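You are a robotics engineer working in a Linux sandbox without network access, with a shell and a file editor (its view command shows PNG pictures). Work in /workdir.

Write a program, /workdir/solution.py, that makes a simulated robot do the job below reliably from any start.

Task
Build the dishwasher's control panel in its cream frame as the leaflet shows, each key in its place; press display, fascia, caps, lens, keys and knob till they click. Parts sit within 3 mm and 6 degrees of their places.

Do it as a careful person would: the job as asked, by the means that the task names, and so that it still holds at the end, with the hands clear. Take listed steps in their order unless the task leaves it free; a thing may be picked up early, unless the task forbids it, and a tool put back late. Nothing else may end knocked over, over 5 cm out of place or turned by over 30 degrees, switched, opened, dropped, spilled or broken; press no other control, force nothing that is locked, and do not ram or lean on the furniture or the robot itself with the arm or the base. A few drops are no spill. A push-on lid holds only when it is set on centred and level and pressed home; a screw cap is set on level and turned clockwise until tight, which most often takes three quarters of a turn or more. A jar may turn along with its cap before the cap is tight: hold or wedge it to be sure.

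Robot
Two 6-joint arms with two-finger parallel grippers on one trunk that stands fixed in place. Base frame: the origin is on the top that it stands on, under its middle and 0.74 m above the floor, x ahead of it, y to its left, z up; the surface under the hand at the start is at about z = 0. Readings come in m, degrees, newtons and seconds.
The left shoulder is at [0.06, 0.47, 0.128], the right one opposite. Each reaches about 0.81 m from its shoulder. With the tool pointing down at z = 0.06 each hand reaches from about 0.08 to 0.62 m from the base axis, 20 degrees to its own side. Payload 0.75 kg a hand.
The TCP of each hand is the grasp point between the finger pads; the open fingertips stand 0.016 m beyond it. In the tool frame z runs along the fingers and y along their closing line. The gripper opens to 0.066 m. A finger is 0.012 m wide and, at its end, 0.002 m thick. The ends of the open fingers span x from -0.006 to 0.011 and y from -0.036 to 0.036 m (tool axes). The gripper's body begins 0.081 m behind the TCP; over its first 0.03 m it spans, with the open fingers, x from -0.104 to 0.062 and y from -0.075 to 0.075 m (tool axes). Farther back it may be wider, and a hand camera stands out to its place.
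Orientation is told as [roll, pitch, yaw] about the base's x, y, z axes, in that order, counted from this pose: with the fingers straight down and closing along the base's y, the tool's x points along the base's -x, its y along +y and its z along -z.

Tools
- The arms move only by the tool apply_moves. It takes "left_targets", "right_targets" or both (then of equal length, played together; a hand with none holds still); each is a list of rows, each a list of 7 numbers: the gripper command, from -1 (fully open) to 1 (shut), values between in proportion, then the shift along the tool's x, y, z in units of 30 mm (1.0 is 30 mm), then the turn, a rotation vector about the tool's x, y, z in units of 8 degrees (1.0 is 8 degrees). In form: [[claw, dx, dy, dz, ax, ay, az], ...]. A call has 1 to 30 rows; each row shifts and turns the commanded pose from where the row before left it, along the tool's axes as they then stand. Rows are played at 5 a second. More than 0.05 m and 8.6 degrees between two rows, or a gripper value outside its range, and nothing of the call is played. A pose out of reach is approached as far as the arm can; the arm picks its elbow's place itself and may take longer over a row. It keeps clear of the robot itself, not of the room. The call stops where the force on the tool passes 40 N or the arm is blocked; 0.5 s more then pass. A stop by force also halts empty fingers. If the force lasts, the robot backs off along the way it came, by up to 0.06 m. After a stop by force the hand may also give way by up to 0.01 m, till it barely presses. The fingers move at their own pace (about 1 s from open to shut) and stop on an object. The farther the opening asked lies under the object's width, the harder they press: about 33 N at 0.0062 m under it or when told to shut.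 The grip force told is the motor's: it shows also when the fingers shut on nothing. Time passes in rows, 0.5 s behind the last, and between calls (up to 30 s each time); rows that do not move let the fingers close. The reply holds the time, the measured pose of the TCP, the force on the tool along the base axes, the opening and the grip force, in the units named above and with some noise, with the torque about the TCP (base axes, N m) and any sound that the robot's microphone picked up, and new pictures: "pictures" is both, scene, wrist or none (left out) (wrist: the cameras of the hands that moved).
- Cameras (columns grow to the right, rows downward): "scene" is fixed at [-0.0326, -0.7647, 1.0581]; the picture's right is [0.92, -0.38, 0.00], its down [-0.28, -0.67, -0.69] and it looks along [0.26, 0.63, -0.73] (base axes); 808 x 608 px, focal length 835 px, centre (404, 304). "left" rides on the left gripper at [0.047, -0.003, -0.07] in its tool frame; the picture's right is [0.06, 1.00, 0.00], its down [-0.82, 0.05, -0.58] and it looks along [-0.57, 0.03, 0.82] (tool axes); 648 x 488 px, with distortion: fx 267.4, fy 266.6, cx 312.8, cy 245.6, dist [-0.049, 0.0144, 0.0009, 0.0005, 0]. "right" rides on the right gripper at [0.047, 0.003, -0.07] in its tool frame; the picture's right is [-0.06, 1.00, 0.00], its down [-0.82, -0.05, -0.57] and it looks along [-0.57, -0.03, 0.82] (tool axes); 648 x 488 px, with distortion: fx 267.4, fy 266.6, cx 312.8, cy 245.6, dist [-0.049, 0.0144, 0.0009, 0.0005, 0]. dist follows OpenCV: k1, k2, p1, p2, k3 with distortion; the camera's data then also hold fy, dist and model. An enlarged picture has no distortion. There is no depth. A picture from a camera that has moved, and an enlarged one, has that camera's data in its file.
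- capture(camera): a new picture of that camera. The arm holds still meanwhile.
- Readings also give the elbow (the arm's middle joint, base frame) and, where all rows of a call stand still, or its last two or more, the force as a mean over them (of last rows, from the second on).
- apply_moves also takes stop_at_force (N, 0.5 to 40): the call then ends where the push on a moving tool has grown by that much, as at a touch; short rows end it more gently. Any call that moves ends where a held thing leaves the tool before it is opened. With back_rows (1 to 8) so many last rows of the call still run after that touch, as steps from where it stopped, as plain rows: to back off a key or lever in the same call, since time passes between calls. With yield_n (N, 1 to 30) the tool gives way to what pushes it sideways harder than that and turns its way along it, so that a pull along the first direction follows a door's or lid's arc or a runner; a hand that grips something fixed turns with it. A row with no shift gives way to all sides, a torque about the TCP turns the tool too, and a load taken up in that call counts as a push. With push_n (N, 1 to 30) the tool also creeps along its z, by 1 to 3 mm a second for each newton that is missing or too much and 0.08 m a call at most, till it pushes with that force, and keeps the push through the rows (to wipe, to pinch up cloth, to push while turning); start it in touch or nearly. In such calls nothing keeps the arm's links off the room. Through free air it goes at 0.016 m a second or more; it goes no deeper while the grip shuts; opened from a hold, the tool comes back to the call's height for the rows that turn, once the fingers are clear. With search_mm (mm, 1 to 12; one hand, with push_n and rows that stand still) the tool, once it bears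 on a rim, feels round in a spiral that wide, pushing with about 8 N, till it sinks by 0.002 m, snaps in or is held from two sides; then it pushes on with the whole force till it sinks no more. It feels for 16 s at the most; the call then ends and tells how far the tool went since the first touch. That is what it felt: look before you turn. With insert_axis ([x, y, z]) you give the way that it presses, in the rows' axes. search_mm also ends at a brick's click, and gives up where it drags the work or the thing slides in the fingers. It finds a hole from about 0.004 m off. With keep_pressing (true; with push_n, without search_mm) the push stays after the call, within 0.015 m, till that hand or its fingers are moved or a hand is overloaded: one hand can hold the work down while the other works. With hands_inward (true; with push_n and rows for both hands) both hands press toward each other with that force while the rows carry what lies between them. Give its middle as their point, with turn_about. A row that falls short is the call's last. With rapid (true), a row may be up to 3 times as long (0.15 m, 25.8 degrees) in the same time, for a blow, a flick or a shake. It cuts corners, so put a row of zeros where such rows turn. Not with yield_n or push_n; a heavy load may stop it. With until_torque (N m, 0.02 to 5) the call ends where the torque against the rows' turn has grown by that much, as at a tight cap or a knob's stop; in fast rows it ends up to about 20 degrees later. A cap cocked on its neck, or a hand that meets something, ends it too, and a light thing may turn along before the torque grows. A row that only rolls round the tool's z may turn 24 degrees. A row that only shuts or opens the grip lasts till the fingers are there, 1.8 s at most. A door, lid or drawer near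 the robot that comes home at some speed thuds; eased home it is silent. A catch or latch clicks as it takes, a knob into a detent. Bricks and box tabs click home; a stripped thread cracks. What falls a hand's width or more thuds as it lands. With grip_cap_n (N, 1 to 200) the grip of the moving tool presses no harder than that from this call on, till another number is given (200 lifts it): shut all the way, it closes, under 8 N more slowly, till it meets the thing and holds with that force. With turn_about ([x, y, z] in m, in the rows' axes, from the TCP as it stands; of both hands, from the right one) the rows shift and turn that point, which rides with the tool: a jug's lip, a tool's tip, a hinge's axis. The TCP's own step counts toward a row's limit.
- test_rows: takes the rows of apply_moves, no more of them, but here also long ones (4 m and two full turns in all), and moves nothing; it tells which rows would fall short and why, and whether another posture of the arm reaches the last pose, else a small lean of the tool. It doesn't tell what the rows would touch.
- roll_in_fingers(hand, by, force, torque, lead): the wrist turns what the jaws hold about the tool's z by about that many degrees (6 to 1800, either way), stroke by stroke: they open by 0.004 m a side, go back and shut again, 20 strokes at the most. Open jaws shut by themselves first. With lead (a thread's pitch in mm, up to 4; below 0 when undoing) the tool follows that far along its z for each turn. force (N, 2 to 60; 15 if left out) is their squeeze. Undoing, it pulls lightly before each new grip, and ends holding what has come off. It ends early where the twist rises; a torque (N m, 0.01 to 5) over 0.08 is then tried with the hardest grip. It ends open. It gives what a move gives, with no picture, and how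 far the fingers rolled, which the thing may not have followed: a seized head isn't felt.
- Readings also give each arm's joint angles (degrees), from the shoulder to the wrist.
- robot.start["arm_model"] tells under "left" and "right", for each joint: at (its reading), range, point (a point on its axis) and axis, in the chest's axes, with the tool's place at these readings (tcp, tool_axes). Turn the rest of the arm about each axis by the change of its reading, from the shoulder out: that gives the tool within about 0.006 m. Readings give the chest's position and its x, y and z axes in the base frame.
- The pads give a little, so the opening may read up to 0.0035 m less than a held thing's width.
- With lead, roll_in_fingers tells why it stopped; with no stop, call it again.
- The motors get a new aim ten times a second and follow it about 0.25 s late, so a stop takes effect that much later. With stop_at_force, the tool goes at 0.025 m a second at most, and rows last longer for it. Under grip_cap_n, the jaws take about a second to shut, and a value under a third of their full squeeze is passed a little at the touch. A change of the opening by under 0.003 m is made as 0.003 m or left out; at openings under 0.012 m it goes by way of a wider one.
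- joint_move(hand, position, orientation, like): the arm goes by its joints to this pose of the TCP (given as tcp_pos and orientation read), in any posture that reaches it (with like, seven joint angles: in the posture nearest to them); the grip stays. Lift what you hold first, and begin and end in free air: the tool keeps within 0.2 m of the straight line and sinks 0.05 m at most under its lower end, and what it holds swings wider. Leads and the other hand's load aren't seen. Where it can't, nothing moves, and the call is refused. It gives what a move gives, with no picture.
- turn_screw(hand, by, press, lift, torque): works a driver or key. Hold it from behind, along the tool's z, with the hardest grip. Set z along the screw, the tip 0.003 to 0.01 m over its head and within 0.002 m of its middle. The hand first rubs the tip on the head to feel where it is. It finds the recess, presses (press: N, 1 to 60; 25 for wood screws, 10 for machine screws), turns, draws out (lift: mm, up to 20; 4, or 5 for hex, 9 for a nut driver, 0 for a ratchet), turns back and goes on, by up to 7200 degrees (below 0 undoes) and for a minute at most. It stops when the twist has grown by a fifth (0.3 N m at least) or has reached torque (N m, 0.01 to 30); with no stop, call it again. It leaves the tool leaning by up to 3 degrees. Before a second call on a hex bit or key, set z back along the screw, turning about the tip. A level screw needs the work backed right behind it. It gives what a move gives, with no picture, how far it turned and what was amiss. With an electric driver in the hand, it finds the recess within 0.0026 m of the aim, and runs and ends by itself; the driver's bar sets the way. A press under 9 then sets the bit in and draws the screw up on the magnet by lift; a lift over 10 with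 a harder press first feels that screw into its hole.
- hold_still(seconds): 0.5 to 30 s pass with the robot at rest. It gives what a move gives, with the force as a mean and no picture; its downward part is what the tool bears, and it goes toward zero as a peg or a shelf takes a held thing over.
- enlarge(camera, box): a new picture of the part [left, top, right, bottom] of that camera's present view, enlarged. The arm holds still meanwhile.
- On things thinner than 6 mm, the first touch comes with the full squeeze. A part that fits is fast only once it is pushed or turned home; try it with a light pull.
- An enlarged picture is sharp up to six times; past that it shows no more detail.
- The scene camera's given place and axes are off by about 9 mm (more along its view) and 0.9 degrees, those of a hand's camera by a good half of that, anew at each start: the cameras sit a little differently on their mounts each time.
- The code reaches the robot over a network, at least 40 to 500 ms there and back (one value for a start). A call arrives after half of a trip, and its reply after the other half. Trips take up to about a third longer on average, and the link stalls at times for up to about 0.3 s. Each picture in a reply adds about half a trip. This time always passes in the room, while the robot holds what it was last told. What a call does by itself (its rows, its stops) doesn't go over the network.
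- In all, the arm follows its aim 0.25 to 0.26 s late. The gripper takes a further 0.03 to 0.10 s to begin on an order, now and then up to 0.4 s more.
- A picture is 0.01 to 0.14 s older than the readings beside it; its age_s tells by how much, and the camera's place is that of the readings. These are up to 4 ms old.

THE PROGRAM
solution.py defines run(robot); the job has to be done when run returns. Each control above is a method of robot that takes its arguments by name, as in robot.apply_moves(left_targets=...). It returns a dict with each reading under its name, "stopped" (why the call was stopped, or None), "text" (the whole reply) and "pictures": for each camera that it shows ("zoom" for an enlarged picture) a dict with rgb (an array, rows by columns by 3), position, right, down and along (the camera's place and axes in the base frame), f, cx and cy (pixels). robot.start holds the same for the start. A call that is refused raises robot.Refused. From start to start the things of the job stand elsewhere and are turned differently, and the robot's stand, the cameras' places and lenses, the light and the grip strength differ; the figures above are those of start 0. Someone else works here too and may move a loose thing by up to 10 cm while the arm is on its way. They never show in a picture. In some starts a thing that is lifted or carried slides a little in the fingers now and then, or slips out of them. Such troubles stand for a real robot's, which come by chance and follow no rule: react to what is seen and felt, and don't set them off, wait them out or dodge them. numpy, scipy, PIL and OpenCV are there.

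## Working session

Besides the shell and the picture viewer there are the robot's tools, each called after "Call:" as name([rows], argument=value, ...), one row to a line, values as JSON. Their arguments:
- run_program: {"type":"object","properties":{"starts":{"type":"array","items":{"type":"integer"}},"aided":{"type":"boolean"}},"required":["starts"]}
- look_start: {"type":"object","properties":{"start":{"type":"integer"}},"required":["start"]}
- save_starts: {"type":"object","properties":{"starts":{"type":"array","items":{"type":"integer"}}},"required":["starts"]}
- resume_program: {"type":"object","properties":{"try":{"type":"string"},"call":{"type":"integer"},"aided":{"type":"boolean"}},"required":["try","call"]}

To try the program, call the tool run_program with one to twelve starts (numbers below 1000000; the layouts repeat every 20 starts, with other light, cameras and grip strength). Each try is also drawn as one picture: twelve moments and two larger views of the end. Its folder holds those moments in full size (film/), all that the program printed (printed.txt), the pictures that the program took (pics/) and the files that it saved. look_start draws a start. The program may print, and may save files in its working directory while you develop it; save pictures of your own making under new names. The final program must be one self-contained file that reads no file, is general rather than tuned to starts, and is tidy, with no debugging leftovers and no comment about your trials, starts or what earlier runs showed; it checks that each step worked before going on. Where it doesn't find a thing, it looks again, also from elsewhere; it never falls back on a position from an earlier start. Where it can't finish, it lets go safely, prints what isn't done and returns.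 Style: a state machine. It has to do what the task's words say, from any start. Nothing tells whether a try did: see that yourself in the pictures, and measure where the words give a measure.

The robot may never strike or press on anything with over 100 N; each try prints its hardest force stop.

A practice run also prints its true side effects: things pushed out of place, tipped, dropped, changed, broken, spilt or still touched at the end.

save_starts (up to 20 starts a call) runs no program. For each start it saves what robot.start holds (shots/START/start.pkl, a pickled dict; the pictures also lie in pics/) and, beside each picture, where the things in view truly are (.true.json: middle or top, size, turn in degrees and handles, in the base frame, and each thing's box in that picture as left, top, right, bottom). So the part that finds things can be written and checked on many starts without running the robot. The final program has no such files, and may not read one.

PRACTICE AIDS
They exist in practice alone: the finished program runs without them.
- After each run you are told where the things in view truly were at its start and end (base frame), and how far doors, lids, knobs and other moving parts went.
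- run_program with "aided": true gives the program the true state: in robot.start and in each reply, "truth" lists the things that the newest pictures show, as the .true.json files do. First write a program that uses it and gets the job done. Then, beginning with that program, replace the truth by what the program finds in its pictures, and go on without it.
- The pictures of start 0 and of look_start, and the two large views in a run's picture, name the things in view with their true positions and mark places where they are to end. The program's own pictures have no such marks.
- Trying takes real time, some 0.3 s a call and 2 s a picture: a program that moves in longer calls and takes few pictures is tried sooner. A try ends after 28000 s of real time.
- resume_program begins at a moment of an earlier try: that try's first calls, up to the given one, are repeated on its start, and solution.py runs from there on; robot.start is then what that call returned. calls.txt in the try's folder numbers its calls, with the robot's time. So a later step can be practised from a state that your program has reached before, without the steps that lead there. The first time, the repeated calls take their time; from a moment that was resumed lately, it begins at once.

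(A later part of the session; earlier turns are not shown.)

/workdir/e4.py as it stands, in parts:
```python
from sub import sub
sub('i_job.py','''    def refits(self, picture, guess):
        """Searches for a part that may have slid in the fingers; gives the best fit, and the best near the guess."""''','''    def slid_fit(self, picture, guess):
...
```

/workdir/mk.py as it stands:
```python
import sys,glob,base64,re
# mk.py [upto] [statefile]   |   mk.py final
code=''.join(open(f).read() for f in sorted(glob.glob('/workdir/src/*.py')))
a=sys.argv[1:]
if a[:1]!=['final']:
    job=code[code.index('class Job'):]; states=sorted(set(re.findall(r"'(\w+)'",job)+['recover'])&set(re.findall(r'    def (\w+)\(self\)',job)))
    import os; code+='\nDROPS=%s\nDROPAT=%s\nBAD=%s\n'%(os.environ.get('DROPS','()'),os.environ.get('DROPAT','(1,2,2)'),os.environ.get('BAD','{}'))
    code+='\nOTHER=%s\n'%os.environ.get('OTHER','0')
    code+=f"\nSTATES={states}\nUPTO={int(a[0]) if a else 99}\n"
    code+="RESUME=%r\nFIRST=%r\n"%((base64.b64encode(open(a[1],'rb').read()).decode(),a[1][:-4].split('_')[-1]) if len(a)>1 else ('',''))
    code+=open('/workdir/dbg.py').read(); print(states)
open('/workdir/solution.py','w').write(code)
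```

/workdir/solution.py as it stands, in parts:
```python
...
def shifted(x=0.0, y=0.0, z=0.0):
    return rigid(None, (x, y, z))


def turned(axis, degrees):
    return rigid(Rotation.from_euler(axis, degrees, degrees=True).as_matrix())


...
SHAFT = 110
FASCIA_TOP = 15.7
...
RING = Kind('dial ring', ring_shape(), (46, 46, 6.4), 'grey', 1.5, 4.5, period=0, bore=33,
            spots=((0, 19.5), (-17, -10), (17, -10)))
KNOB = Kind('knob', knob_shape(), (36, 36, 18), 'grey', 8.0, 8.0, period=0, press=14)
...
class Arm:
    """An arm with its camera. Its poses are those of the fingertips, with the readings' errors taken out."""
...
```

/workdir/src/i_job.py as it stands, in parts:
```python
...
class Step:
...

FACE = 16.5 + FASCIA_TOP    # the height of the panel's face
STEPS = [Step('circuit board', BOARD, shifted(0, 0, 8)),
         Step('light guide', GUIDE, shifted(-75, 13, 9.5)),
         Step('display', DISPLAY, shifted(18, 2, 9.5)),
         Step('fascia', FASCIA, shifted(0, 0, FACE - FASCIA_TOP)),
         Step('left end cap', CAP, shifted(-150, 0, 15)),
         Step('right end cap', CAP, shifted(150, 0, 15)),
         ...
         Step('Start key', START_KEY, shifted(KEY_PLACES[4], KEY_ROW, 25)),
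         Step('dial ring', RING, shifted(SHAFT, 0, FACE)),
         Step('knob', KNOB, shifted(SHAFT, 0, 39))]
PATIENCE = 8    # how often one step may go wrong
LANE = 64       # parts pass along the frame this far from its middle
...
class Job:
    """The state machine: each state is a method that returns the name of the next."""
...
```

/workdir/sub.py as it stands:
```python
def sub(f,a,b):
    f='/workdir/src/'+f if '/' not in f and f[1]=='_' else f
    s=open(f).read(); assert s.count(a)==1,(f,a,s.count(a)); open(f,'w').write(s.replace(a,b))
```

Call:
run_program(starts=[347,342,314], aided=true)

```text
start 347: the program ran to its end; ended at 825 s after 527 calls; force stops 0; side effects: none; picture: runs/043_start347/film.png
truly, at the start (base frame, m): circuit board middle [0.408, 0.305, 0.05], turned -90.0 degrees; light guide middle [0.323, 0.43, 0.028], turned -90.0 degrees; dial ring middle [0.485, -0.115, 0.025], turned -90.0 degrees; display module middle [0.323, 0.32, 0.028], turned -90.0 degrees; panel fascia middle [0.408, -0.135, 0.032], turned -90.0 degrees; end cap middle [0.408, 0.48, 0.031], turned -90.0 degrees; end cap middle [0.408, -0.31, 0.031], turned -90.0 degrees; display lens middle [0.481, 0.385, 0.027], turned -90.0 degrees; power key middle [0.323, -0.27, 0.029], turned -90.0 degrees; option key middle [0.323, -0.12, 0.029], turned -90.0 degrees; option key middle [0.323, -0.22, 0.029], turned -90.0 degrees; option key middle [0.323, -0.32, 0.029], turned -90.0 degrees; start key middle [0.323, -0.17, 0.029], turned -90.0 degrees; programme knob middle [0.485, -0.205, 0.031], turned -90.0 degrees; panel frame middle [0.278, 0.085, 0.033], turned -90.0 degrees; panel kit board middle [0.363, 0.085, 0.016], turned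 -90.0 degrees
truly, at the end (base frame, m): circuit board middle [0.408, 0.305, 0.05], turned -90.0 degrees; light guide middle [0.323, 0.43, 0.028], turned -90.0 degrees; dial ring middle [0.487, -0.11, 0.025], turned -90.0 degrees; display module middle [0.323, 0.32, 0.028], turned -90.0 degrees; panel fascia middle [0.408, -0.135, 0.032], turned -90.0 degrees; end cap middle [0.408, 0.48, 0.031], turned -90.0 degrees; end cap middle [0.408, -0.31, 0.031], turned -90.0 degrees; display lens middle [0.481, 0.385, 0.027], turned -90.0 degrees; power key middle [0.323, -0.27, 0.029], turned -90.0 degrees; option key middle [0.323, -0.12, 0.029], turned -90.0 degrees; option key middle [0.323, -0.22, 0.029], turned -90.0 degrees; option key middle [0.323, -0.32, 0.029], turned -90.0 degrees; start key middle [0.323, -0.17, 0.029], turned -90.0 degrees; programme knob middle [0.484, -0.205, 0.031], turned -94.0 degrees; panel frame middle [0.278, 0.085, 0.033], turned -90.0 degrees; panel kit board middle [0.363, 0.085, 0.016], turned -90.0 degrees
The panel is built.

start 342: the program ran to its end; ended at 697 s after 533 calls; force stops 0; side effects: none; picture: runs/043_start342/film.png
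truly, at the start (base frame, m): circuit board middle [0.408, 0.205, 0.05], turned -90.0 degrees; light guide middle [0.323, 0.33, 0.028], turned -90.0 degrees; dial ring middle [0.485, -0.215, 0.025], turned -90.0 degrees; display module middle [0.323, 0.22, 0.028], turned -90.0 degrees; panel fascia middle [0.408, -0.235, 0.032], turned -90.0 degrees; end cap middle [0.408, 0.38, 0.031], turned -90.0 degrees; end cap middle [0.408, -0.41, 0.031], turned -90.0 degrees; display lens middle [0.481, 0.285, 0.027], turned -90.0 degrees; power key middle [0.323, -0.37, 0.029], turned -90.0 degrees; option key middle [0.323, -0.22, 0.029], turned -90.0 degrees; option key middle [0.323, -0.32, 0.029], turned -90.0 degrees; option key middle [0.323, -0.42, 0.029], turned -90.0 degrees; start key middle [0.323, -0.27, 0.029], turned -90.0 degrees; programme knob middle [0.485, -0.305, 0.031], turned -90.0 degrees; panel frame middle [0.278, -0.015, 0.033], turned -90.0 degrees; panel kit board middle [0.363, -0.015, 0.016], turned -90.0 degrees
truly, at the end (base frame, m): circuit board middle [0.408, 0.205, 0.05], turned -90.0 degrees; light guide middle [0.323, 0.33, 0.028], turned -90.0 degrees; dial ring middle [0.485, -0.217, 0.025], turned -87.0 degrees; display module middle [0.323, 0.22, 0.028], turned -90.0 degrees; panel fascia middle [0.408, -0.235, 0.032], turned -90.0 degrees; end cap middle [0.408, 0.38, 0.031], turned -90.0 degrees; end cap middle [0.408, -0.41, 0.031], turned -90.0 degrees; display lens middle [0.481, 0.285, 0.027], turned -90.0 degrees; power key middle [0.323, -0.37, 0.029], turned -90.0 degrees; option key middle [0.323, -0.22, 0.029], turned -90.0 degrees; option key middle [0.323, -0.32, 0.029], turned -90.0 degrees; option key middle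 [0.323, -0.42, 0.029], turned -90.0 degrees; start key middle [0.323, -0.27, 0.029], turned -90.0 degrees; programme knob middle [0.485, -0.309, 0.031], turned -87.0 degrees
The panel is built.

start 314: the program ran to its end; ended at 859 s after 541 calls; force stops 0; side effects: none; picture: runs/043_start314/film.png
truly, at the start (base frame, m): circuit board middle [0.408, 0.255, 0.05], turned -90.0 degrees; light guide middle [0.323, 0.38, 0.028], turned -90.0 degrees; dial ring middle [0.485, -0.165, 0.025], turned -90.0 degrees; display module middle [0.323, 0.27, 0.028], turned -90.0 degrees; panel fascia middle [0.408, -0.185, 0.032], turned -90.0 degrees; end cap middle [0.408, 0.43, 0.031], turned -90.0 degrees; end cap middle [0.408, -0.36, 0.031], turned -90.0 degrees; display lens middle [0.481, 0.335, 0.027], turned -90.0 degrees; power key middle [0.323, -0.32, 0.029], turned -90.0 degrees; option key middle [0.323, -0.17, 0.029], turned -90.0 degrees; option key middle [0.323, -0.27, 0.029], turned -90.0 degrees; option key middle [0.323, -0.37, 0.029], turned -90.0 degrees; start key middle [0.323, -0.22, 0.029], turned -90.0 degrees; programme knob middle [0.485, -0.255, 0.031], turned -90.0 degrees; panel frame middle [0.278, 0.035, 0.033], turned -90.0 degrees; panel kit board middle [0.363, 0.035, 0.016], turned -90.0 degrees
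truly, at the end (base frame, m): circuit board middle [0.408, 0.255, 0.05], turned -90.0 degrees; light guide middle [0.323, 0.38, 0.028], turned -90.0 degrees; dial ring middle [0.492, -0.12, 0.025], turned -92.0 degrees; display module middle [0.323, 0.27, 0.028], turned -90.0 degrees; panel fascia middle [0.408, -0.185, 0.032], turned -90.0 degrees; end cap middle [0.408, 0.43, 0.031], turned -90.0 degrees; end cap middle [0.408, -0.36, 0.031], turned -90.0 degrees; display lens middle [0.481, 0.335, 0.027], turned -90.0 degrees; power key middle [0.323, -0.32, 0.029], turned -90.0 degrees; option key middle [0.323, -0.17, 0.029], turned -90.0 degrees; option key middle [0.323, -0.27, 0.029], turned -90.0 degrees; option key middle [0.323, -0.37, 0.029], turned -90.0 degrees; start key middle [0.323, -0.22, 0.029], turned -90.0 degrees; programme knob middle [0.484, -0.256, 0.031], turned -90.0 degrees
dial ring: the part is not where it was seen
The panel is built.
```

```bash
cd /workdir; for s in 347 342 314; do echo == $s; cat runs/043_start$s/spin.txt; done
```

```text
== 347
ring want 0 rel 0.1 -> -0.2 open 44.9 -> 44.9 tilt 0 1
ring want 11 rel 11.0 -> 10.9 open 44.3 -> 44.3 tilt 0 2
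ring want 4 rel 4.1 -> 5.9 open 44.6 -> 44.6 tilt 0 0
ring want 15 rel 14.9 -> 13.2 open 44.5 -> 44.3 tilt 0 0
ring want 7.5 rel 7.4 -> 8.6 open 44.5 -> 44.3 tilt 0 0
ring want 19 rel 20.1 -> 18.8 open 44.7 -> 44.7 tilt 0 0
ring want 0 rel -0.1 -> 0.1 open 44.9 -> 44.9 tilt 0 0
ring want -11 rel -11.2 -> -11.0 open 44.3 -> 44.3 tilt 0 1
ring want -4 rel -4.0 -> -6.0 open 44.6 -> 44.5 tilt 0 1
ring want -15 rel -15.0 -> -13.7 open 44.3 -> 44.2 tilt 0 0
ring want -7.5 rel -7.5 -> -8.4 open 44.3 -> 44.2 tilt 0 3
ring want -19 rel -20.2 -> -18.2 open 44.5 -> 44.5 tilt 0 0
knob want 0 rel 0.2 -> 0.1 open 34.7 -> 34.7 tilt 0 4
knob want 7.5 rel 7.7 -> 8.5 open 34.5 -> 34.3 tilt 0 4
knob want 4 rel 5.0 -> 6.0 open 33.5 -> 33.4 tilt 0 0
knob want 11 rel 12.3 -> 12.3 open 34.1 -> 34.1 tilt 0 1
knob want 15 rel 15.3 -> 15.0 open 33.4 -> 33.3 tilt 0 0
knob want 19 rel 19.1 -> 18.6 open 34.1 -> 34.1 tilt 0 0
knob want 22.5 rel 22.7 -> 23.7 open 33.5 -> 33.4 tilt 0 1
knob want 0 rel 0.1 -> 0.2 open 34.7 -> 34.7 tilt 0 3
knob want -7.5 rel -7.5 -> -8.4 open 33.4 -> 33.4 tilt 0 2
knob want -4 rel -3.9 -> -5.0 open 34.6 -> 34.6 tilt 0 0
knob want -11 rel -11.0 -> -11.9 open 34.1 -> 34.1 tilt 0 3
knob want -15 rel -15.0 -> -15.2 open 33.8 -> 33.5 tilt 0 0
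knob want -19 rel -18.1 -> -18.1 open 33.5 -> 33.5 tilt 0 0
knob want -22.5 rel -22.6 -> -21.7 open 34.5 -> 34.5 tilt 0 4
== 342
ring want 0 rel 0.2 -> 0.1 open 44.6 -> 44.6 tilt 0 0
ring want 11 rel 11.0 -> 11.2 open 44.4 -> 44.4 tilt 0 0
ring want 4 rel 4.2 -> 5.2 open 44.4 -> 44.4 tilt 0 0
ring want 15 rel 14.2 -> 14.0 open 44.4 -> 44.4 tilt 0 2
ring want 7.5 rel 7.7 -> 8.6 open 44.4 -> 44.4 tilt 0 3
ring want 19 rel 18.8 -> 18.1 open 44.6 -> 44.4 tilt 0 0
ring want 0 rel -0.2 -> -0.9 open 44.6 -> 44.6 tilt 0 3
ring want -11 rel -11.3 -> -10.7 open 44.2 -> 44.2 tilt 0 1
ring want -4 rel -5.0 -> -6.0 open 44.4 -> 44.4 tilt 0 1
ring want -15 rel -15.1 -> -14.9 open 44.4 -> 44.4 tilt 0 2
ring want -7.5 rel -7.5 -> -7.5 open 44.2 -> 44.2 tilt 0 1
ring want -19 rel -20.0 -> -18.9 open 44.6 -> 44.6 tilt 0 4
knob want 0 rel -0.2 -> -0.1 open 34.7 -> 34.7 tilt 0 1
knob want 7.5 rel 7.4 -> 7.7 open 34.0 -> 34.0 tilt 0 0
knob want 4 rel 3.8 -> 4.1 open 34.5 -> 34.5 tilt 0 4
knob want 11 rel 10.9 -> 11.2 open 33.8 -> 33.8 tilt 0 0
knob want 15 rel 14.9 -> 15.0 open 34.0 -> 34.0 tilt 0 0
knob want 19 rel 17.9 -> 18.2 open 34.0 -> 34.0 tilt 0 0
knob want 22.5 rel 21.4 -> 20.7 open 34.3 -> 34.3 tilt 0 0
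knob want 0 rel -0.0 -> 0.3 open 34.7 -> 34.7 tilt 0 1
knob want -7.5 rel -8.3 -> -8.3 open 34.3 -> 34.3 tilt 0 0
knob want -4 rel -4.8 -> -4.8 open 34.5 -> 34.5 tilt 0 0
knob want -11 rel -10.9 -> -11.8 open 34.0 -> 34.0 tilt 0 2
knob want -15 rel -15.0 -> -14.3 open 33.8 -> 33.8 tilt 0 0
knob want -19 rel -19.0 -> -19.1 open 34.0 -> 34.0 tilt 0 0
knob want -22.5 rel -21.5 -> -21.5 open 34.3 -> 34.0 tilt 0 2
== 314
ring want 0 rel -0.2 -> 0.3 open 44.9 -> 44.9 tilt 0 0
ring want 11 rel 11.2 -> 11.4 open 44.2 -> 44.2 tilt 0 4
ring want 4 rel 5.3 -> 5.1 open 44.5 -> 44.5 tilt 0 0
ring want 15 rel 15.0 -> 14.4 open 44.5 -> 44.5 tilt 0 0
ring want 7.5 rel 7.6 -> 8.4 open 44.5 -> 44.5 tilt 0 3
ring want 19 rel 19.1 -> 19.0 open 44.5 -> 44.5 tilt 0 0
ring want 0 rel 0.3 -> 0.8 open 44.9 -> 44.9 tilt 0 1
ring want -11 rel -11.1 -> -11.5 open 44.2 -> 44.2 tilt 0 2
ring want -4 rel -3.6 -> -3.9 open 44.5 -> 44.5 tilt 0 0
ring want -15 rel -14.8 -> -14.1 open 44.5 -> 44.5 tilt 0 0
ring want -7.5 rel -7.6 -> -8.4 open 44.5 -> 44.5 tilt 0 3
ring want -19 rel -19.1 -> -18.8 open 44.5 -> 44.5 tilt 0 0
knob want 0 rel 0.1 -> 0.3 open 34.7 -> 34.7 tilt 0 1
knob want 7.5 rel 7.5 -> 7.4 open 34.3 -> 34.3 tilt 0 2
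knob want 4 rel 4.9 -> 5.2 open 34.0 -> 34.0 tilt 0 1
knob want 11 rel 11.1 -> 11.0 open 33.7 -> 33.7 tilt 0 0
knob want 15 rel 14.9 -> 15.2 open 34.0 -> 34.0 tilt 0 0
knob want 19 rel 18.0 -> 18.3 open 33.7 -> 33.7 tilt 0 0
knob want 22.5 rel 22.6 -> 22.5 open 33.7 -> 33.7 tilt 0 0
knob want 0 rel -0.2 -> 0.2 open 34.7 -> 34.7 tilt 0 4
knob want -7.5 rel -8.4 -> -8.3 open 34.3 -> 34.3 tilt 0 0
knob want -4 rel -3.8 -> -3.9 open 34.0 -> 34.0 tilt 0 0
knob want -11 rel -10.8 -> -10.1 open 33.3 -> 33.3 tilt 0 0
knob want -15 rel -15.0 -> -15.0 open 33.7 -> 33.7 tilt 0 0
knob want -19 rel -19.0 -> -19.1 open 33.7 -> 33.7 tilt 0 2
knob want -22.5 rel -21.7 -> -22.3 open 33.7 -> 33.7 tilt 0 0
```

```bash
cd /workdir && python3 - <<'E'
from sub import sub
sub('i_job.py', """         Step('dial ring', RING, shifted(SHAFT, 0, FACE)),
         Step('knob', KNOB, shifted(SHAFT, 0, 39))]
""", """         Step('dial ring', RING, shifted(SHAFT, 0, FACE) @ flats(16)),
         Step('knob', KNOB, shifted(SHAFT, 0, 39) @ flats(12))]
""")
sub('i_job.py', """FACE = 16.5 + FASCIA_TOP """, """def flats(count):
    \"\"\"Turns a round part's axes, and so the fingers, onto the flats of its rim: held by two corners, it rolls.\"\"\"
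    return turned('z', -180 / count)


FACE = 16.5 + FASCIA_TOP """)
E
python3 mk.py final && cp solution.py /tmp/cand.py && diff bak/final_036.py /tmp/cand.py
cat > exp_spin3.py <<'E'

# ======================= experiment: when does a round part spin in the real insertion?
import sys
OUT=open('spin.txt','w'); LAST={}; N=[0]
_c=Arm._call
def _call(a,control,**k):
    r=_c(a,control,**k); N[0]+=1
    f=sys._getframe(1); chain=[]
    while f and f.f_code.co_name!='run': chain.append(f.f_code.co_name); f=f.f_back
    for t in r.get('truth') or []:
        if t['name'] in ('dial ring','programme knob'):
            now=(t['yaw'],t.get('tilt'))
            old=LAST.get(t['name'])
            if old is None or abs(now[0]-old[0])>=1.5 or abs(now[1]-old[1])>=2.5:
                print(N[0],t['name'],'spin',now[0]+90,'tilt',now[1],'z',t['centre'][2],'open %.1f'%a.opening,'/'.join(chain[::-1]),file=OUT,flush=True); LAST[t['name']]=now
    return r
Arm._call=_call
_rub=Arm.rub
def rub(a,*x):
    print(N[0],'rub',JJ[0].todo[0].name,sys._getframe(1).f_code.co_name,file=OUT,flush=True); return _rub(a,*x)
Arm.rub=rub
JJ=[None]
def run(robot):
    J=JJ[0]=Job(robot); J.todo=[STEPS[0],STEPS[3]]+STEPS[-2:]; J.run()
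E
cat /tmp/cand.py exp_spin3.py > solution.py; python3 -m py_compile solution.py
```

```text
1239a1240,1244
> def flats(count):
>     """Turns a round part's axes, and so the fingers, onto the flats of its rim: held by two corners, it rolls."""
>     return turned('z', -180 / count)
> 
> 
1253,1254c1258,1259
<          Step('dial ring', RING, shifted(SHAFT, 0, FACE)),
<          Step('knob', KNOB, shifted(SHAFT, 0, 39))]
---
>          Step('dial ring', RING, shifted(SHAFT, 0, FACE) @ flats(16)),
>          Step('knob', KNOB, shifted(SHAFT, 0, 39) @ flats(12))]
```

Call:
run_program(starts=[347,342,314,310,328,329,330,331,332,333,334,335], aided=true)

```text
start 347: the program ran to its end; ended at 381 s after 199 calls; force stops 0; side effects: none; picture: runs/044_start347/film.png
truly, at the start (base frame, m): circuit board middle [0.408, 0.305, 0.05], turned -90.0 degrees; light guide middle [0.323, 0.43, 0.028], turned -90.0 degrees; dial ring middle [0.485, -0.115, 0.025], turned -90.0 degrees; display module middle [0.323, 0.32, 0.028], turned -90.0 degrees; panel fascia middle [0.408, -0.135, 0.032], turned -90.0 degrees; end cap middle [0.408, 0.48, 0.031], turned -90.0 degrees; end cap middle [0.408, -0.31, 0.031], turned -90.0 degrees; display lens middle [0.481, 0.385, 0.027], turned -90.0 degrees; power key middle [0.323, -0.27, 0.029], turned -90.0 degrees; option key middle [0.323, -0.12, 0.029], turned -90.0 degrees; option key middle [0.323, -0.22, 0.029], turned -90.0 degrees; option key middle [0.323, -0.32, 0.029], turned -90.0 degrees; start key middle [0.323, -0.17, 0.029], turned -90.0 degrees; programme knob middle [0.485, -0.205, 0.031], turned -90.0 degrees; panel frame middle [0.278, 0.085, 0.033], turned -90.0 degrees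; panel kit board middle [0.363, 0.085, 0.016], turned -90.0 degrees
truly, at the end (base frame, m): circuit board middle [0.277, 0.085, 0.05], turned -90.0 degrees; light guide middle [0.323, 0.43, 0.028], turned -90.0 degrees; dial ring middle [0.277, -0.026, 0.057], turned -90.0 degrees; display module middle [0.323, 0.32, 0.028], turned -90.0 degrees; panel fascia middle [0.277, 0.085, 0.049], turned -90.0 degrees; end cap middle [0.408, 0.48, 0.031], turned -90.0 degrees; end cap middle [0.408, -0.31, 0.031], turned -90.0 degrees; display lens middle [0.481, 0.385, 0.027], turned -90.0 degrees; power key middle [0.323, -0.27, 0.029], turned -90.0 degrees; option key middle [0.323, -0.12, 0.029], turned -90.0 degrees; option key middle [0.323, -0.22, 0.029], turned -90.0 degrees; option key middle [0.323, -0.32, 0.029], turned -90.0 degrees; start key middle [0.323, -0.17, 0.029], turned -90.0 degrees; programme knob middle [0.278, -0.025, 0.07], turned -90.0 degrees; panel frame middle [0.277, 0.085, 0.033], turned -90.0 degrees; panel kit board middle [0.363, 0.085, 0.016], turned -90.0 degrees
fascia: the part is not where it was seen
The panel is built.

start 342: the program ran to its end; ended at 372 s after 212 calls; force stops 0; side effects: none; picture: runs/044_start342/film.png
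truly, at the start (base frame, m): circuit board middle [0.408, 0.205, 0.05], turned -90.0 degrees; light guide middle [0.323, 0.33, 0.028], turned -90.0 degrees; dial ring middle [0.485, -0.215, 0.025], turned -90.0 degrees; display module middle [0.323, 0.22, 0.028], turned -90.0 degrees; panel fascia middle [0.408, -0.235, 0.032], turned -90.0 degrees; end cap middle [0.408, 0.38, 0.031], turned -90.0 degrees; end cap middle [0.408, -0.41, 0.031], turned -90.0 degrees; display lens middle [0.481, 0.285, 0.027], turned -90.0 degrees; power key middle [0.323, -0.37, 0.029], turned -90.0 degrees; option key middle [0.323, -0.22, 0.029], turned -90.0 degrees; option key middle [0.323, -0.32, 0.029], turned -90.0 degrees; option key middle [0.323, -0.42, 0.029], turned -90.0 degrees; start key middle [0.323, -0.27, 0.029], turned -90.0 degrees; programme knob middle [0.485, -0.305, 0.031], turned -90.0 degrees; panel frame middle [0.278, -0.015, 0.033], turned -90.0 degrees; panel kit board middle [0.363, -0.015, 0.016], turned -90.0 degrees
truly, at the end (base frame, m): circuit board middle [0.277, -0.016, 0.05], turned -90.0 degrees; light guide middle [0.323, 0.33, 0.028], turned -90.0 degrees; dial ring middle [0.277, -0.126, 0.057], turned -89.0 degrees; display module middle [0.323, 0.22, 0.028], turned -90.0 degrees; panel fascia middle [0.277, -0.016, 0.049], turned -90.0 degrees; end cap middle [0.408, 0.38, 0.031], turned -90.0 degrees; end cap middle [0.408, -0.41, 0.031], turned -90.0 degrees; display lens middle [0.481, 0.285, 0.027], turned -90.0 degrees; power key middle [0.323, -0.37, 0.029], turned -90.0 degrees; option key middle [0.323, -0.22, 0.029], turned -90.0 degrees; option key middle [0.323, -0.32, 0.029], turned -90.0 degrees; option key middle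 [0.323, -0.42, 0.029], turned -90.0 degrees; start key middle [0.323, -0.27, 0.029], turned -90.0 degrees; programme knob middle [0.277, -0.126, 0.07], turned -93.0 degrees
fascia: the part is not where it was seen
The panel is built.

start 314: the program ran to its end; ended at 387 s after 210 calls; force stops 0; side effects: none; picture: runs/044_start314/film.png
truly, at the start (base frame, m): circuit board middle [0.408, 0.255, 0.05], turned -90.0 degrees; light guide middle [0.323, 0.38, 0.028], turned -90.0 degrees; dial ring middle [0.485, -0.165, 0.025], turned -90.0 degrees; display module middle [0.323, 0.27, 0.028], turned -90.0 degrees; panel fascia middle [0.408, -0.185, 0.032], turned -90.0 degrees; end cap middle [0.408, 0.43, 0.031], turned -90.0 degrees; end cap middle [0.408, -0.36, 0.031], turned -90.0 degrees; display lens middle [0.481, 0.335, 0.027], turned -90.0 degrees; power key middle [0.323, -0.32, 0.029], turned -90.0 degrees; option key middle [0.323, -0.17, 0.029], turned -90.0 degrees; option key middle [0.323, -0.27, 0.029], turned -90.0 degrees; option key middle [0.323, -0.37, 0.029], turned -90.0 degrees; start key middle [0.323, -0.22, 0.029], turned -90.0 degrees; programme knob middle [0.485, -0.255, 0.031], turned -90.0 degrees; panel frame middle [0.278, 0.035, 0.033], turned -90.0 degrees; panel kit board middle [0.363, 0.035, 0.016], turned -90.0 degrees
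truly, at the end (base frame, m): circuit board middle [0.278, 0.036, 0.05], turned -90.0 degrees; light guide middle [0.323, 0.38, 0.028], turned -90.0 degrees; dial ring middle [0.278, -0.075, 0.057], turned -90.0 degrees; display module middle [0.323, 0.27, 0.028], turned -90.0 degrees; panel fascia middle [0.278, 0.036, 0.049], turned -90.0 degrees; end cap middle [0.408, 0.43, 0.031], turned -90.0 degrees; end cap middle [0.408, -0.36, 0.031], turned -90.0 degrees; display lens middle [0.481, 0.335, 0.027], turned -90.0 degrees; power key middle [0.323, -0.32, 0.029], turned -90.0 degrees; option key middle [0.323, -0.17, 0.029], turned -90.0 degrees; option key middle [0.323, -0.27, 0.029], turned -90.0 degrees; option key middle [0.323, -0.37, 0.029], turned -90.0 degrees; start key middle [0.323, -0.22, 0.029], turned -90.0 degrees; programme knob middle [0.279, -0.074, 0.07], turned -90.0 degrees
The panel is built.

start 310: the program ran to its end; ended at 462 s after 245 calls; force stops 0; side effects: none; picture: runs/044_start310/film.png
truly, at the start (base frame, m): circuit board middle [0.408, 0.205, 0.05], turned -90.0 degrees; light guide middle [0.323, 0.33, 0.028], turned -90.0 degrees; dial ring middle [0.485, -0.215, 0.025], turned -90.0 degrees; display module middle [0.323, 0.22, 0.028], turned -90.0 degrees; panel fascia middle [0.408, -0.235, 0.032], turned -90.0 degrees; end cap middle [0.408, 0.38, 0.031], turned -90.0 degrees; end cap middle [0.408, -0.41, 0.031], turned -90.0 degrees; display lens middle [0.481, 0.285, 0.027], turned -90.0 degrees; power key middle [0.323, -0.37, 0.029], turned -90.0 degrees; option key middle [0.323, -0.22, 0.029], turned -90.0 degrees; option key middle [0.323, -0.32, 0.029], turned -90.0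 degrees; option key middle [0.323, -0.42, 0.029], turned -90.0 degrees; start key middle [0.323, -0.27, 0.029], turned -90.0 degrees; programme knob middle [0.485, -0.305, 0.031], turned -90.0 degrees; panel frame middle [0.278, -0.015, 0.033], turned -90.0 degrees; panel kit board middle [0.363, -0.015, 0.016], turned -90.0 degrees
truly, at the end (base frame, m): circuit board middle [0.278, -0.015, 0.05], turned -90.0 degrees; light guide middle [0.323, 0.33, 0.028], turned -90.0 degrees; dial ring middle [0.277, -0.126, 0.057], turned -90.0 degrees; display module middle [0.323, 0.22, 0.028], turned -90.0 degrees; panel fascia middle [0.278, -0.015, 0.049], turned -90.0 degrees; end cap middle [0.408, 0.38, 0.031], turned -90.0 degrees; end cap middle [0.408, -0.41, 0.031], turned -90.0 degrees; display lens middle [0.481, 0.285, 0.027], turned -90.0 degrees; power key middle [0.323, -0.37, 0.029], turned -90.0 degrees; option key middle [0.323, -0.22, 0.029], turned -90.0 degrees; option key middle [0.323, -0.32, 0.029], turned -90.0 degrees; option key middle [0.323, -0.42, 0.029], turned -90.0 degrees; start key middle [0.323, -0.27, 0.029], turned -90.0 degrees; programme knob middle [0.278, -0.125, 0.07], turned -90.0 degrees
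dial ring: it may have slid in the fingers
dial ring: it did not go in
The panel is built.

start 328: the program ran to its end; ended at 438 s after 224 calls; force stops 0; side effects: none; picture: runs/044_start328/film.png
truly, at the start (base frame, m): circuit board middle [0.408, 0.305, 0.05], turned -90.0 degrees; light guide middle [0.323, 0.43, 0.028], turned -90.0 degrees; dial ring middle [0.485, -0.115, 0.025], turned -90.0 degrees; display module middle [0.323, 0.32, 0.028], turned -90.0 degrees; panel fascia middle [0.408, -0.135, 0.032], turned -90.0 degrees; end cap middle [0.408, 0.48, 0.031], turned -90.0 degrees; end cap middle [0.408, -0.31, 0.031], turned -90.0 degrees; display lens middle [0.481, 0.385, 0.027], turned -90.0 degrees; power key middle [0.323, -0.27, 0.029], turned -90.0 degrees; option key middle [0.323, -0.12, 0.029], turned -90.0 degrees; option key middle [0.323, -0.22, 0.029], turned -90.0 degrees; option key middle [0.323, -0.32, 0.029], turned -90.0 degrees; start key middle [0.323, -0.17, 0.029], turned -90.0 degrees; programme knob middle [0.485, -0.205, 0.031], turned -90.0 degrees; panel frame middle [0.278, 0.085, 0.033], turned -90.0 degrees; panel kit board middle [0.363, 0.085, 0.016], turned -90.0 degrees
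truly, at the end (base frame, m): circuit board middle [0.278, 0.084, 0.05], turned -90.0 degrees; light guide middle [0.323, 0.43, 0.028], turned -90.0 degrees; dial ring middle [0.278, -0.026, 0.057], turned -90.0 degrees; display module middle [0.323, 0.32, 0.028], turned -90.0 degrees; panel fascia middle [0.278, 0.084, 0.049], turned -90.0 degrees; end cap middle [0.408, 0.48, 0.031], turned -90.0 degrees; end cap middle [0.408, -0.31, 0.031], turned -90.0 degrees; display lens middle [0.481, 0.385, 0.027], turned -90.0 degrees; power key middle [0.323, -0.27, 0.029], turned -90.0 degrees; option key middle [0.323, -0.12, 0.029], turned -90.0 degrees; option key middle [0.323, -0.22, 0.029], turned -90.0 degrees; option key middle [0.323, -0.32, 0.029], turned -90.0 degrees; start key middle [0.323, -0.17, 0.029], turned -90.0 degrees; programme knob middle [0.278, -0.026, 0.07], turned -90.0 degrees; panel frame middle [0.278, 0.084, 0.033], turned -90.0 degrees; panel kit board middle [0.363, 0.085, 0.016], turned -90.0 degrees
fascia: stopped in row 6 (right hand): the held thing left the tool
The panel is built.

start 329: the program ran to its end; ended at 307 s after 189 calls; force stops 0; side effects: none; picture: runs/044_start329/film.png
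truly, at the start (base frame, m): circuit board middle [0.408, 0.255, 0.05], turned -90.0 degrees; light guide middle [0.323, 0.38, 0.028], turned -90.0 degrees; dial ring middle [0.485, -0.165, 0.025], turned -90.0 degrees; display module middle [0.323, 0.27, 0.028], turned -90.0 degrees; panel fascia middle [0.408, -0.185, 0.032], turned -90.0 degrees; end cap middle [0.408, 0.43, 0.031], turned -90.0 degrees; end cap middle [0.408, -0.36, 0.031], turned -90.0 degrees; display lens middle [0.481, 0.335, 0.027], turned -90.0 degrees; power key middle [0.323, -0.32, 0.029], turned -90.0 degrees; option key middle [0.323, -0.17, 0.029], turned -90.0 degrees; option key middle [0.323, -0.27, 0.029], turned -90.0 degrees; option key middle [0.323, -0.37, 0.029], turned -90.0 degrees; start key middle [0.323, -0.22, 0.029], turned -90.0 degrees; programme knob middle [0.485, -0.255, 0.031], turned -90.0 degrees; panel frame middle [0.278, 0.035, 0.033], turned -90.0 degrees; panel kit board middle [0.363, 0.035, 0.016], turned -90.0 degrees
truly, at the end (base frame, m): circuit board middle [0.277, 0.034, 0.05], turned -90.0 degrees; light guide middle [0.323, 0.38, 0.028], turned -90.0 degrees; dial ring middle [0.277, -0.076, 0.057], turned -90.0 degrees; display module middle [0.323, 0.27, 0.028], turned -90.0 degrees; panel fascia middle [0.277, 0.035, 0.049], turned -90.0 degrees; end cap middle [0.408, 0.43, 0.031], turned -90.0 degrees; end cap middle [0.408, -0.36, 0.031], turned -90.0 degrees; display lens middle [0.481, 0.335, 0.027], turned -90.0 degrees; power key middle [0.323, -0.32, 0.029], turned -90.0 degrees; option key middle [0.323, -0.17, 0.029], turned -90.0 degrees; option key middle [0.323, -0.27, 0.029], turned -90.0 degrees; option key middle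 [0.323, -0.37, 0.029], turned -90.0 degrees; start key middle [0.323, -0.22, 0.029], turned -90.0 degrees; programme knob middle [0.277, -0.076, 0.07], turned -90.0 degrees
The panel is built.

start 330: the program ran to its end; ended at 339 s after 198 calls; force stops 0; side effects: none; picture: runs/044_start330/film.png
truly, at the start (base frame, m): circuit board middle [0.408, 0.205, 0.05], turned -90.0 degrees; light guide middle [0.323, 0.33, 0.028], turned -90.0 degrees; dial ring middle [0.485, -0.215, 0.025], turned -90.0 degrees; display module middle [0.323, 0.22, 0.028], turned -90.0 degrees; panel fascia middle [0.408, -0.235, 0.032], turned -90.0 degrees; end cap middle [0.408, 0.38, 0.031], turned -90.0 degrees; end cap middle [0.408, -0.41, 0.031], turned -90.0 degrees; display lens middle [0.481, 0.285, 0.027], turned -90.0 degrees; power key middle [0.323, -0.37, 0.029], turned -90.0 degrees; option key middle [0.323, -0.22, 0.029], turned -90.0 degrees; option key middle [0.323, -0.32, 0.029], turned -90.0 degrees; option key middle [0.323, -0.42, 0.029], turned -90.0 degrees; start key middle [0.323, -0.27, 0.029], turned -90.0 degrees; programme knob middle [0.485, -0.305, 0.031], turned -90.0 degrees; panel frame middle [0.278, -0.015, 0.033], turned -90.0 degrees; panel kit board middle [0.363, -0.015, 0.016], turned -90.0 degrees
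truly, at the end (base frame, m): circuit board middle [0.278, -0.015, 0.05], turned -90.0 degrees; light guide middle [0.323, 0.33, 0.028], turned -90.0 degrees; dial ring middle [0.277, -0.126, 0.057], turned -89.0 degrees; display module middle [0.323, 0.22, 0.028], turned -90.0 degrees; panel fascia middle [0.278, -0.015, 0.049], turned -90.0 degrees; end cap middle [0.408, 0.38, 0.031], turned -90.0 degrees; end cap middle [0.408, -0.41, 0.031], turned -90.0 degrees; display lens middle [0.481, 0.285, 0.027], turned -90.0 degrees; power key middle [0.323, -0.37, 0.029], turned -90.0 degrees; option key middle [0.323, -0.22, 0.029], turned -90.0 degrees; option key middle [0.323, -0.32, 0.029], turned -90.0 degrees; option key middle [0.323, -0.42, 0.029], turned -90.0 degrees; start key middle [0.323, -0.27, 0.029], turned -90.0 degrees; programme knob middle [0.278, -0.125, 0.07], turned -90.0 degrees
The panel is built.

start 331: the program ran to its end; ended at 335 s after 202 calls; force stops 0; side effects: none; picture: runs/044_start331/film.png
truly, at the start (base frame, m): circuit board middle [0.408, 0.205, 0.05], turned -90.0 degrees; light guide middle [0.323, 0.33, 0.028], turned -90.0 degrees; dial ring middle [0.485, -0.215, 0.025], turned -90.0 degrees; display module middle [0.323, 0.22, 0.028], turned -90.0 degrees; panel fascia middle [0.408, -0.235, 0.032], turned -90.0 degrees; end cap middle [0.408, 0.38, 0.031], turned -90.0 degrees; end cap middle [0.408, -0.41, 0.031], turned -90.0 degrees; display lens middle [0.481, 0.285, 0.027], turned -90.0 degrees; power key middle [0.323, -0.37, 0.029], turned -90.0 degrees; option key middle [0.323, -0.22, 0.029], turned -90.0 degrees; option key middle [0.323, -0.32, 0.029], turned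 -90.0 degrees; option key middle [0.323, -0.42, 0.029], turned -90.0 degrees; start key middle [0.323, -0.27, 0.029], turned -90.0 degrees; programme knob middle [0.485, -0.305, 0.031], turned -90.0 degrees; panel frame middle [0.278, -0.015, 0.033], turned -90.0 degrees; panel kit board middle [0.363, -0.015, 0.016], turned -90.0 degrees
truly, at the end (base frame, m): circuit board middle [0.279, -0.015, 0.05], turned -90.0 degrees; light guide middle [0.323, 0.33, 0.028], turned -90.0 degrees; dial ring middle [0.279, -0.126, 0.057], turned -90.0 degrees; display module middle [0.323, 0.22, 0.028], turned -90.0 degrees; panel fascia middle [0.279, -0.015, 0.049], turned -90.0 degrees; end cap middle [0.408, 0.38, 0.031], turned -90.0 degrees; end cap middle [0.408, -0.41, 0.031], turned -90.0 degrees; display lens middle [0.481, 0.285, 0.027], turned -90.0 degrees; power key middle [0.323, -0.37, 0.029], turned -90.0 degrees; option key middle [0.323, -0.22, 0.029], turned -90.0 degrees; option key middle [0.323, -0.32, 0.029], turned -90.0 degrees; option key middle [0.323, -0.42, 0.029], turned -90.0 degrees; start key middle [0.323, -0.27, 0.029], turned -90.0 degrees; programme knob middle [0.279, -0.125, 0.07], turned -94.0 degrees
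dial ring: the fingers did not get hold of it
The panel is built.

start 332: the program ran to its end; ended at 424 s after 208 calls; force stops 0; side effects: none; picture: runs/044_start332/film.png
truly, at the start (base frame, m): circuit board middle [0.408, 0.255, 0.05], turned -90.0 degrees; light guide middle [0.323, 0.38, 0.028], turned -90.0 degrees; dial ring middle [0.485, -0.165, 0.025], turned -90.0 degrees; display module middle [0.323, 0.27, 0.028], turned -90.0 degrees; panel fascia middle [0.408, -0.185, 0.032], turned -90.0 degrees; end cap middle [0.408, 0.43, 0.031], turned -90.0 degrees; end cap middle [0.408, -0.36, 0.031], turned -90.0 degrees; display lens middle [0.481, 0.335, 0.027], turned -90.0 degrees; power key middle [0.323, -0.32, 0.029], turned -90.0 degrees; option key middle [0.323, -0.17, 0.029], turned -90.0 degrees; option key middle [0.323, -0.27, 0.029], turned -90.0 degrees; option key middle [0.323, -0.37, 0.029], turned -90.0 degrees; start key middle [0.323, -0.22, 0.029], turned -90.0 degrees; programme knob middle [0.485, -0.255, 0.031], turned -90.0 degrees; panel frame middle [0.278, 0.035, 0.033], turned -90.0 degrees; panel kit board middle [0.363, 0.035, 0.016], turned -90.0 degrees
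truly, at the end (base frame, m): circuit board middle [0.278, 0.035, 0.05], turned -90.0 degrees; light guide middle [0.323, 0.38, 0.028], turned -90.0 degrees; dial ring middle [0.278, -0.076, 0.057], turned -89.0 degrees; display module middle [0.323, 0.27, 0.028], turned -90.0 degrees; panel fascia middle [0.278, 0.035, 0.049], turned -90.0 degrees; end cap middle [0.408, 0.43, 0.031], turned -90.0 degrees; end cap middle [0.408, -0.36, 0.031], turned -90.0 degrees; display lens middle [0.481, 0.335, 0.027], turned -90.0 degrees; power key middle [0.323, -0.32, 0.029], turned -90.0 degrees; option key middle [0.323, -0.17, 0.029], turned -90.0 degrees; option key middle [0.323, -0.27, 0.029], turned -90.0 degrees; option key middle [0.323, -0.37, 0.029], turned -90.0 degrees; start key middle [0.323, -0.22, 0.029], turned -90.0 degrees; programme knob middle [0.278, -0.075, 0.07], turned -89.0 degrees
knob: the part is not where it was seen
The panel is built.

start 333: the program ran to its end; ended at 833 s after 337 calls; force stops 0; side effects: none; picture: runs/044_start333/film.png
truly, at the start (base frame, m): circuit board middle [0.408, 0.255, 0.05], turned -90.0 degrees; light guide middle [0.323, 0.38, 0.028], turned -90.0 degrees; dial ring middle [0.485, -0.165, 0.025], turned -90.0 degrees; display module middle [0.323, 0.27, 0.028], turned -90.0 degrees; panel fascia middle [0.408, -0.185, 0.032], turned -90.0 degrees; end cap middle [0.408, 0.43, 0.031], turned -90.0 degrees; end cap middle [0.408, -0.36, 0.031], turned -90.0 degrees; display lens middle [0.481, 0.335, 0.027], turned -90.0 degrees; power key middle [0.323, -0.32, 0.029], turned -90.0 degrees; option key middle [0.323, -0.17, 0.029], turned -90.0 degrees; option key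 middle [0.323, -0.27, 0.029], turned -90.0 degrees; option key middle [0.323, -0.37, 0.029], turned -90.0 degrees; start key middle [0.323, -0.22, 0.029], turned -90.0 degrees; programme knob middle [0.485, -0.255, 0.031], turned -90.0 degrees; panel frame middle [0.278, 0.035, 0.033], turned -90.0 degrees; panel kit board middle [0.363, 0.035, 0.016], turned -90.0 degrees
truly, at the end (base frame, m): circuit board middle [0.278, 0.037, 0.05], turned -90.0 degrees; light guide middle [0.323, 0.38, 0.028], turned -90.0 degrees; dial ring middle [0.278, -0.075, 0.057], turned -91.0 degrees; display module middle [0.323, 0.27, 0.028], turned -90.0 degrees; panel fascia middle [0.278, 0.036, 0.049], turned -90.0 degrees; end cap middle [0.408, 0.43, 0.031], turned -90.0 degrees; end cap middle [0.408, -0.36, 0.031], turned -90.0 degrees; display lens middle [0.481, 0.335, 0.027], turned -90.0 degrees; power key middle [0.323, -0.32, 0.029], turned -90.0 degrees; option key middle [0.323, -0.17, 0.029], turned -90.0 degrees; option key middle [0.323, -0.27, 0.029], turned -90.0 degrees; option key middle [0.323, -0.37, 0.029], turned -90.0 degrees; start key middle [0.323, -0.22, 0.029], turned -90.0 degrees; programme knob middle [0.278, -0.073, 0.07], turned -91.0 degrees
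circuit board: the right camera cannot make out the frame and the fingers
circuit board: the right camera cannot make out the frame and the fingers
circuit board: the right camera cannot make out the frame and the fingers
circuit board: the right camera cannot make out the frame and the fingers
fascia: the part is not where it was seen
The panel is built.

start 334: the program ran to its end; ended at 387 s after 214 calls; force stops 0; side effects: none; picture: runs/044_start334/film.png
truly, at the start (base frame, m): circuit board middle [0.408, 0.255, 0.05], turned -90.0 degrees; light guide middle [0.323, 0.38, 0.028], turned -90.0 degrees; dial ring middle [0.485, -0.165, 0.025], turned -90.0 degrees; display module middle [0.323, 0.27, 0.028], turned -90.0 degrees; panel fascia middle [0.408, -0.185, 0.032], turned -90.0 degrees; end cap middle [0.408, 0.43, 0.031], turned -90.0 degrees; end cap middle [0.408, -0.36, 0.031], turned -90.0 degrees; display lens middle [0.481, 0.335, 0.027], turned -90.0 degrees; power key middle [0.323, -0.32, 0.029], turned -90.0 degrees; option key middle [0.323, -0.17, 0.029], turned -90.0 degrees; option key middle [0.323, -0.27, 0.029], turned -90.0 degrees; option key middle [0.323, -0.37, 0.029], turned -90.0 degrees; start key middle [0.323, -0.22, 0.029], turned -90.0 degrees; programme knob middle [0.485, -0.255, 0.031], turned -90.0 degrees; panel frame middle [0.278, 0.035, 0.033], turned -90.0 degrees; panel kit board middle [0.363, 0.035, 0.016], turned -90.0 degrees
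truly, at the end (base frame, m): circuit board middle [0.279, 0.035, 0.05], turned -90.0 degrees; light guide middle [0.323, 0.38, 0.028], turned -90.0 degrees; dial ring middle [0.278, -0.075, 0.057], turned -90.0 degrees; display module middle [0.323, 0.27, 0.028], turned -90.0 degrees; panel fascia middle [0.279, 0.035, 0.049], turned -90.0 degrees; end cap middle [0.408, 0.43, 0.031], turned -90.0 degrees; end cap middle [0.408, -0.36, 0.031], turned -90.0 degrees; display lens middle [0.481, 0.335, 0.027], turned -90.0 degrees; power key middle [0.323, -0.32, 0.029], turned -90.0 degrees; option key middle [0.323, -0.17, 0.029], turned -90.0 degrees; option key middle [0.323, -0.27, 0.029], turned -90.0 degrees; option key middle [0.323, -0.37, 0.029], turned -90.0 degrees; start key middle [0.323, -0.22, 0.029], turned -90.0 degrees; programme knob middle [0.279, -0.075, 0.07], turned -91.0 degrees
The panel is built.

start 335: the program ran to its end; ended at 312 s after 184 calls; force stops 0; side effects: none; picture: runs/044_start335/film.png
truly, at the start (base frame, m): circuit board middle [0.408, 0.205, 0.05], turned -90.0 degrees; light guide middle [0.323, 0.33, 0.028], turned -90.0 degrees; dial ring middle [0.485, -0.215, 0.025], turned -90.0 degrees; display module middle [0.323, 0.22, 0.028], turned -90.0 degrees; panel fascia middle [0.408, -0.235, 0.032], turned -90.0 degrees; end cap middle [0.408, 0.38, 0.031], turned -90.0 degrees; end cap middle [0.408, -0.41, 0.031], turned -90.0 degrees; display lens middle [0.481, 0.285, 0.027], turned -90.0 degrees; power key middle [0.323, -0.37, 0.029], turned -90.0 degrees; option key middle [0.323, -0.22, 0.029], turned -90.0 degrees; option key middle [0.323, -0.32, 0.029], turned -90.0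 degrees; option key middle [0.323, -0.42, 0.029], turned -90.0 degrees; start key middle [0.323, -0.27, 0.029], turned -90.0 degrees; programme knob middle [0.485, -0.305, 0.031], turned -90.0 degrees; panel frame middle [0.278, -0.015, 0.033], turned -90.0 degrees; panel kit board middle [0.363, -0.015, 0.016], turned -90.0 degrees
truly, at the end (base frame, m): circuit board middle [0.279, -0.014, 0.05], turned -90.0 degrees; dial ring middle [0.278, -0.126, 0.057], turned -90.0 degrees; panel fascia middle [0.278, -0.015, 0.049], turned -90.0 degrees; end cap middle [0.408, 0.38, 0.031], turned -90.0 degrees; end cap middle [0.408, -0.41, 0.031], turned -90.0 degrees; display lens middle [0.481, 0.285, 0.027], turned -90.0 degrees; power key middle [0.323, -0.37, 0.029], turned -90.0 degrees; option key middle [0.323, -0.22, 0.029], turned -90.0 degrees; option key middle [0.323, -0.32, 0.029], turned -90.0 degrees; option key middle [0.323, -0.42, 0.029], turned -90.0 degrees; start key middle [0.323, -0.27, 0.029], turned -90.0 degrees; programme knob middle [0.279, -0.124, 0.07], turned -94.0 degrees
The panel is built.
```

```bash
cd /workdir; for d in runs/044_start*; do echo == $d; cat $d/spin.txt; done
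```

```text
== runs/044_start310
1 dial ring spin 0.0 tilt 0 z 0.025 open 66.1 survey/park/travel/move/play
1 programme knob spin 0.0 tilt 0 z 0.031 open 66.1 survey/park/travel/move/play
140 dial ring spin 0.0 tilt 4 z 0.062 open 44.4 align/move/play
146 dial ring spin 0.0 tilt 0 z 0.088 open 44.1 bring/carry_to/move/play
154 dial ring spin 0.0 tilt 3 z 0.062 open 44.1 insert/move/play
154 rub dial ring insert
156 rub dial ring insert
161 dial ring spin 0.0 tilt 0 z 0.025 open 44.1 set_down/let_go/grip/play
== runs/044_start314
1 dial ring spin 0.0 tilt 0 z 0.025 open 66.0 survey/park/travel/move/play
1 programme knob spin 0.0 tilt 0 z 0.031 open 66.0 survey/park/travel/move/play
== runs/044_start328
1 dial ring spin 0.0 tilt 0 z 0.025 open 66.0 survey/park/travel/move/play
1 programme knob spin 0.0 tilt 0 z 0.031 open 66.0 survey/park/travel/move/play
157 rub dial ring insert
== runs/044_start329
1 dial ring spin 0.0 tilt 0 z 0.025 open 66.0 survey/park/travel/move/play
1 programme knob spin 0.0 tilt 0 z 0.031 open 66.0 survey/park/travel/move/play
132 rub dial ring insert
== runs/044_start330
1 dial ring spin 0.0 tilt 0 z 0.025 open 65.9 survey/park/travel/move/play
1 programme knob spin 0.0 tilt 0 z 0.031 open 65.9 survey/park/travel/move/play
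142 rub dial ring insert
== runs/044_start331
1 dial ring spin 0.0 tilt 0 z 0.025 open 66.1 survey/park/travel/move/play
1 programme knob spin 0.0 tilt 0 z 0.031 open 66.1 survey/park/travel/move/play
178 programme knob spin -4.0 tilt 1 z 0.083 open 34.0 bring/carry_to/move/play
== runs/044_start332
1 dial ring spin 0.0 tilt 0 z 0.025 open 66.0 survey/park/travel/move/play
1 programme knob spin 0.0 tilt 0 z 0.031 open 66.0 survey/park/travel/move/play
134 rub dial ring insert
== runs/044_start333
1 dial ring spin 0.0 tilt 0 z 0.025 open 66.0 survey/park/travel/move/play
1 programme knob spin 0.0 tilt 0 z 0.031 open 66.0 survey/park/travel/move/play
240 rub fascia insert
== runs/044_start334
1 dial ring spin 0.0 tilt 0 z 0.025 open 66.1 survey/park/travel/move/play
1 programme knob spin 0.0 tilt 0 z 0.031 open 66.1 survey/park/travel/move/play
== runs/044_start335
1 dial ring spin 0.0 tilt 0 z 0.025 open 66.0 survey/park/travel/move/play
1 programme knob spin 0.0 tilt 0 z 0.031 open 66.0 survey/park/travel/move/play
160 programme knob spin -4.0 tilt 1 z 0.083 open 34.1 bring/carry_to/move/play
== runs/044_start342
1 dial ring spin 0.0 tilt 0 z 0.025 open 66.0 survey/park/travel/move/play
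1 programme knob spin 0.0 tilt 0 z 0.031 open 66.0 survey/park/travel/move/play
70 rub circuit board insert
194 rub knob insert
198 programme knob spin -3.0 tilt 0 z 0.071 open 33.6 insert/let_go/grip/play
== runs/044_start347
1 dial ring spin 0.0 tilt 0 z 0.025 open 66.0 survey/park/travel/move/play
1 programme knob spin 0.0 tilt 0 z 0.031 open 66.0 survey/park/travel/move/play
141 rub dial ring insert
```

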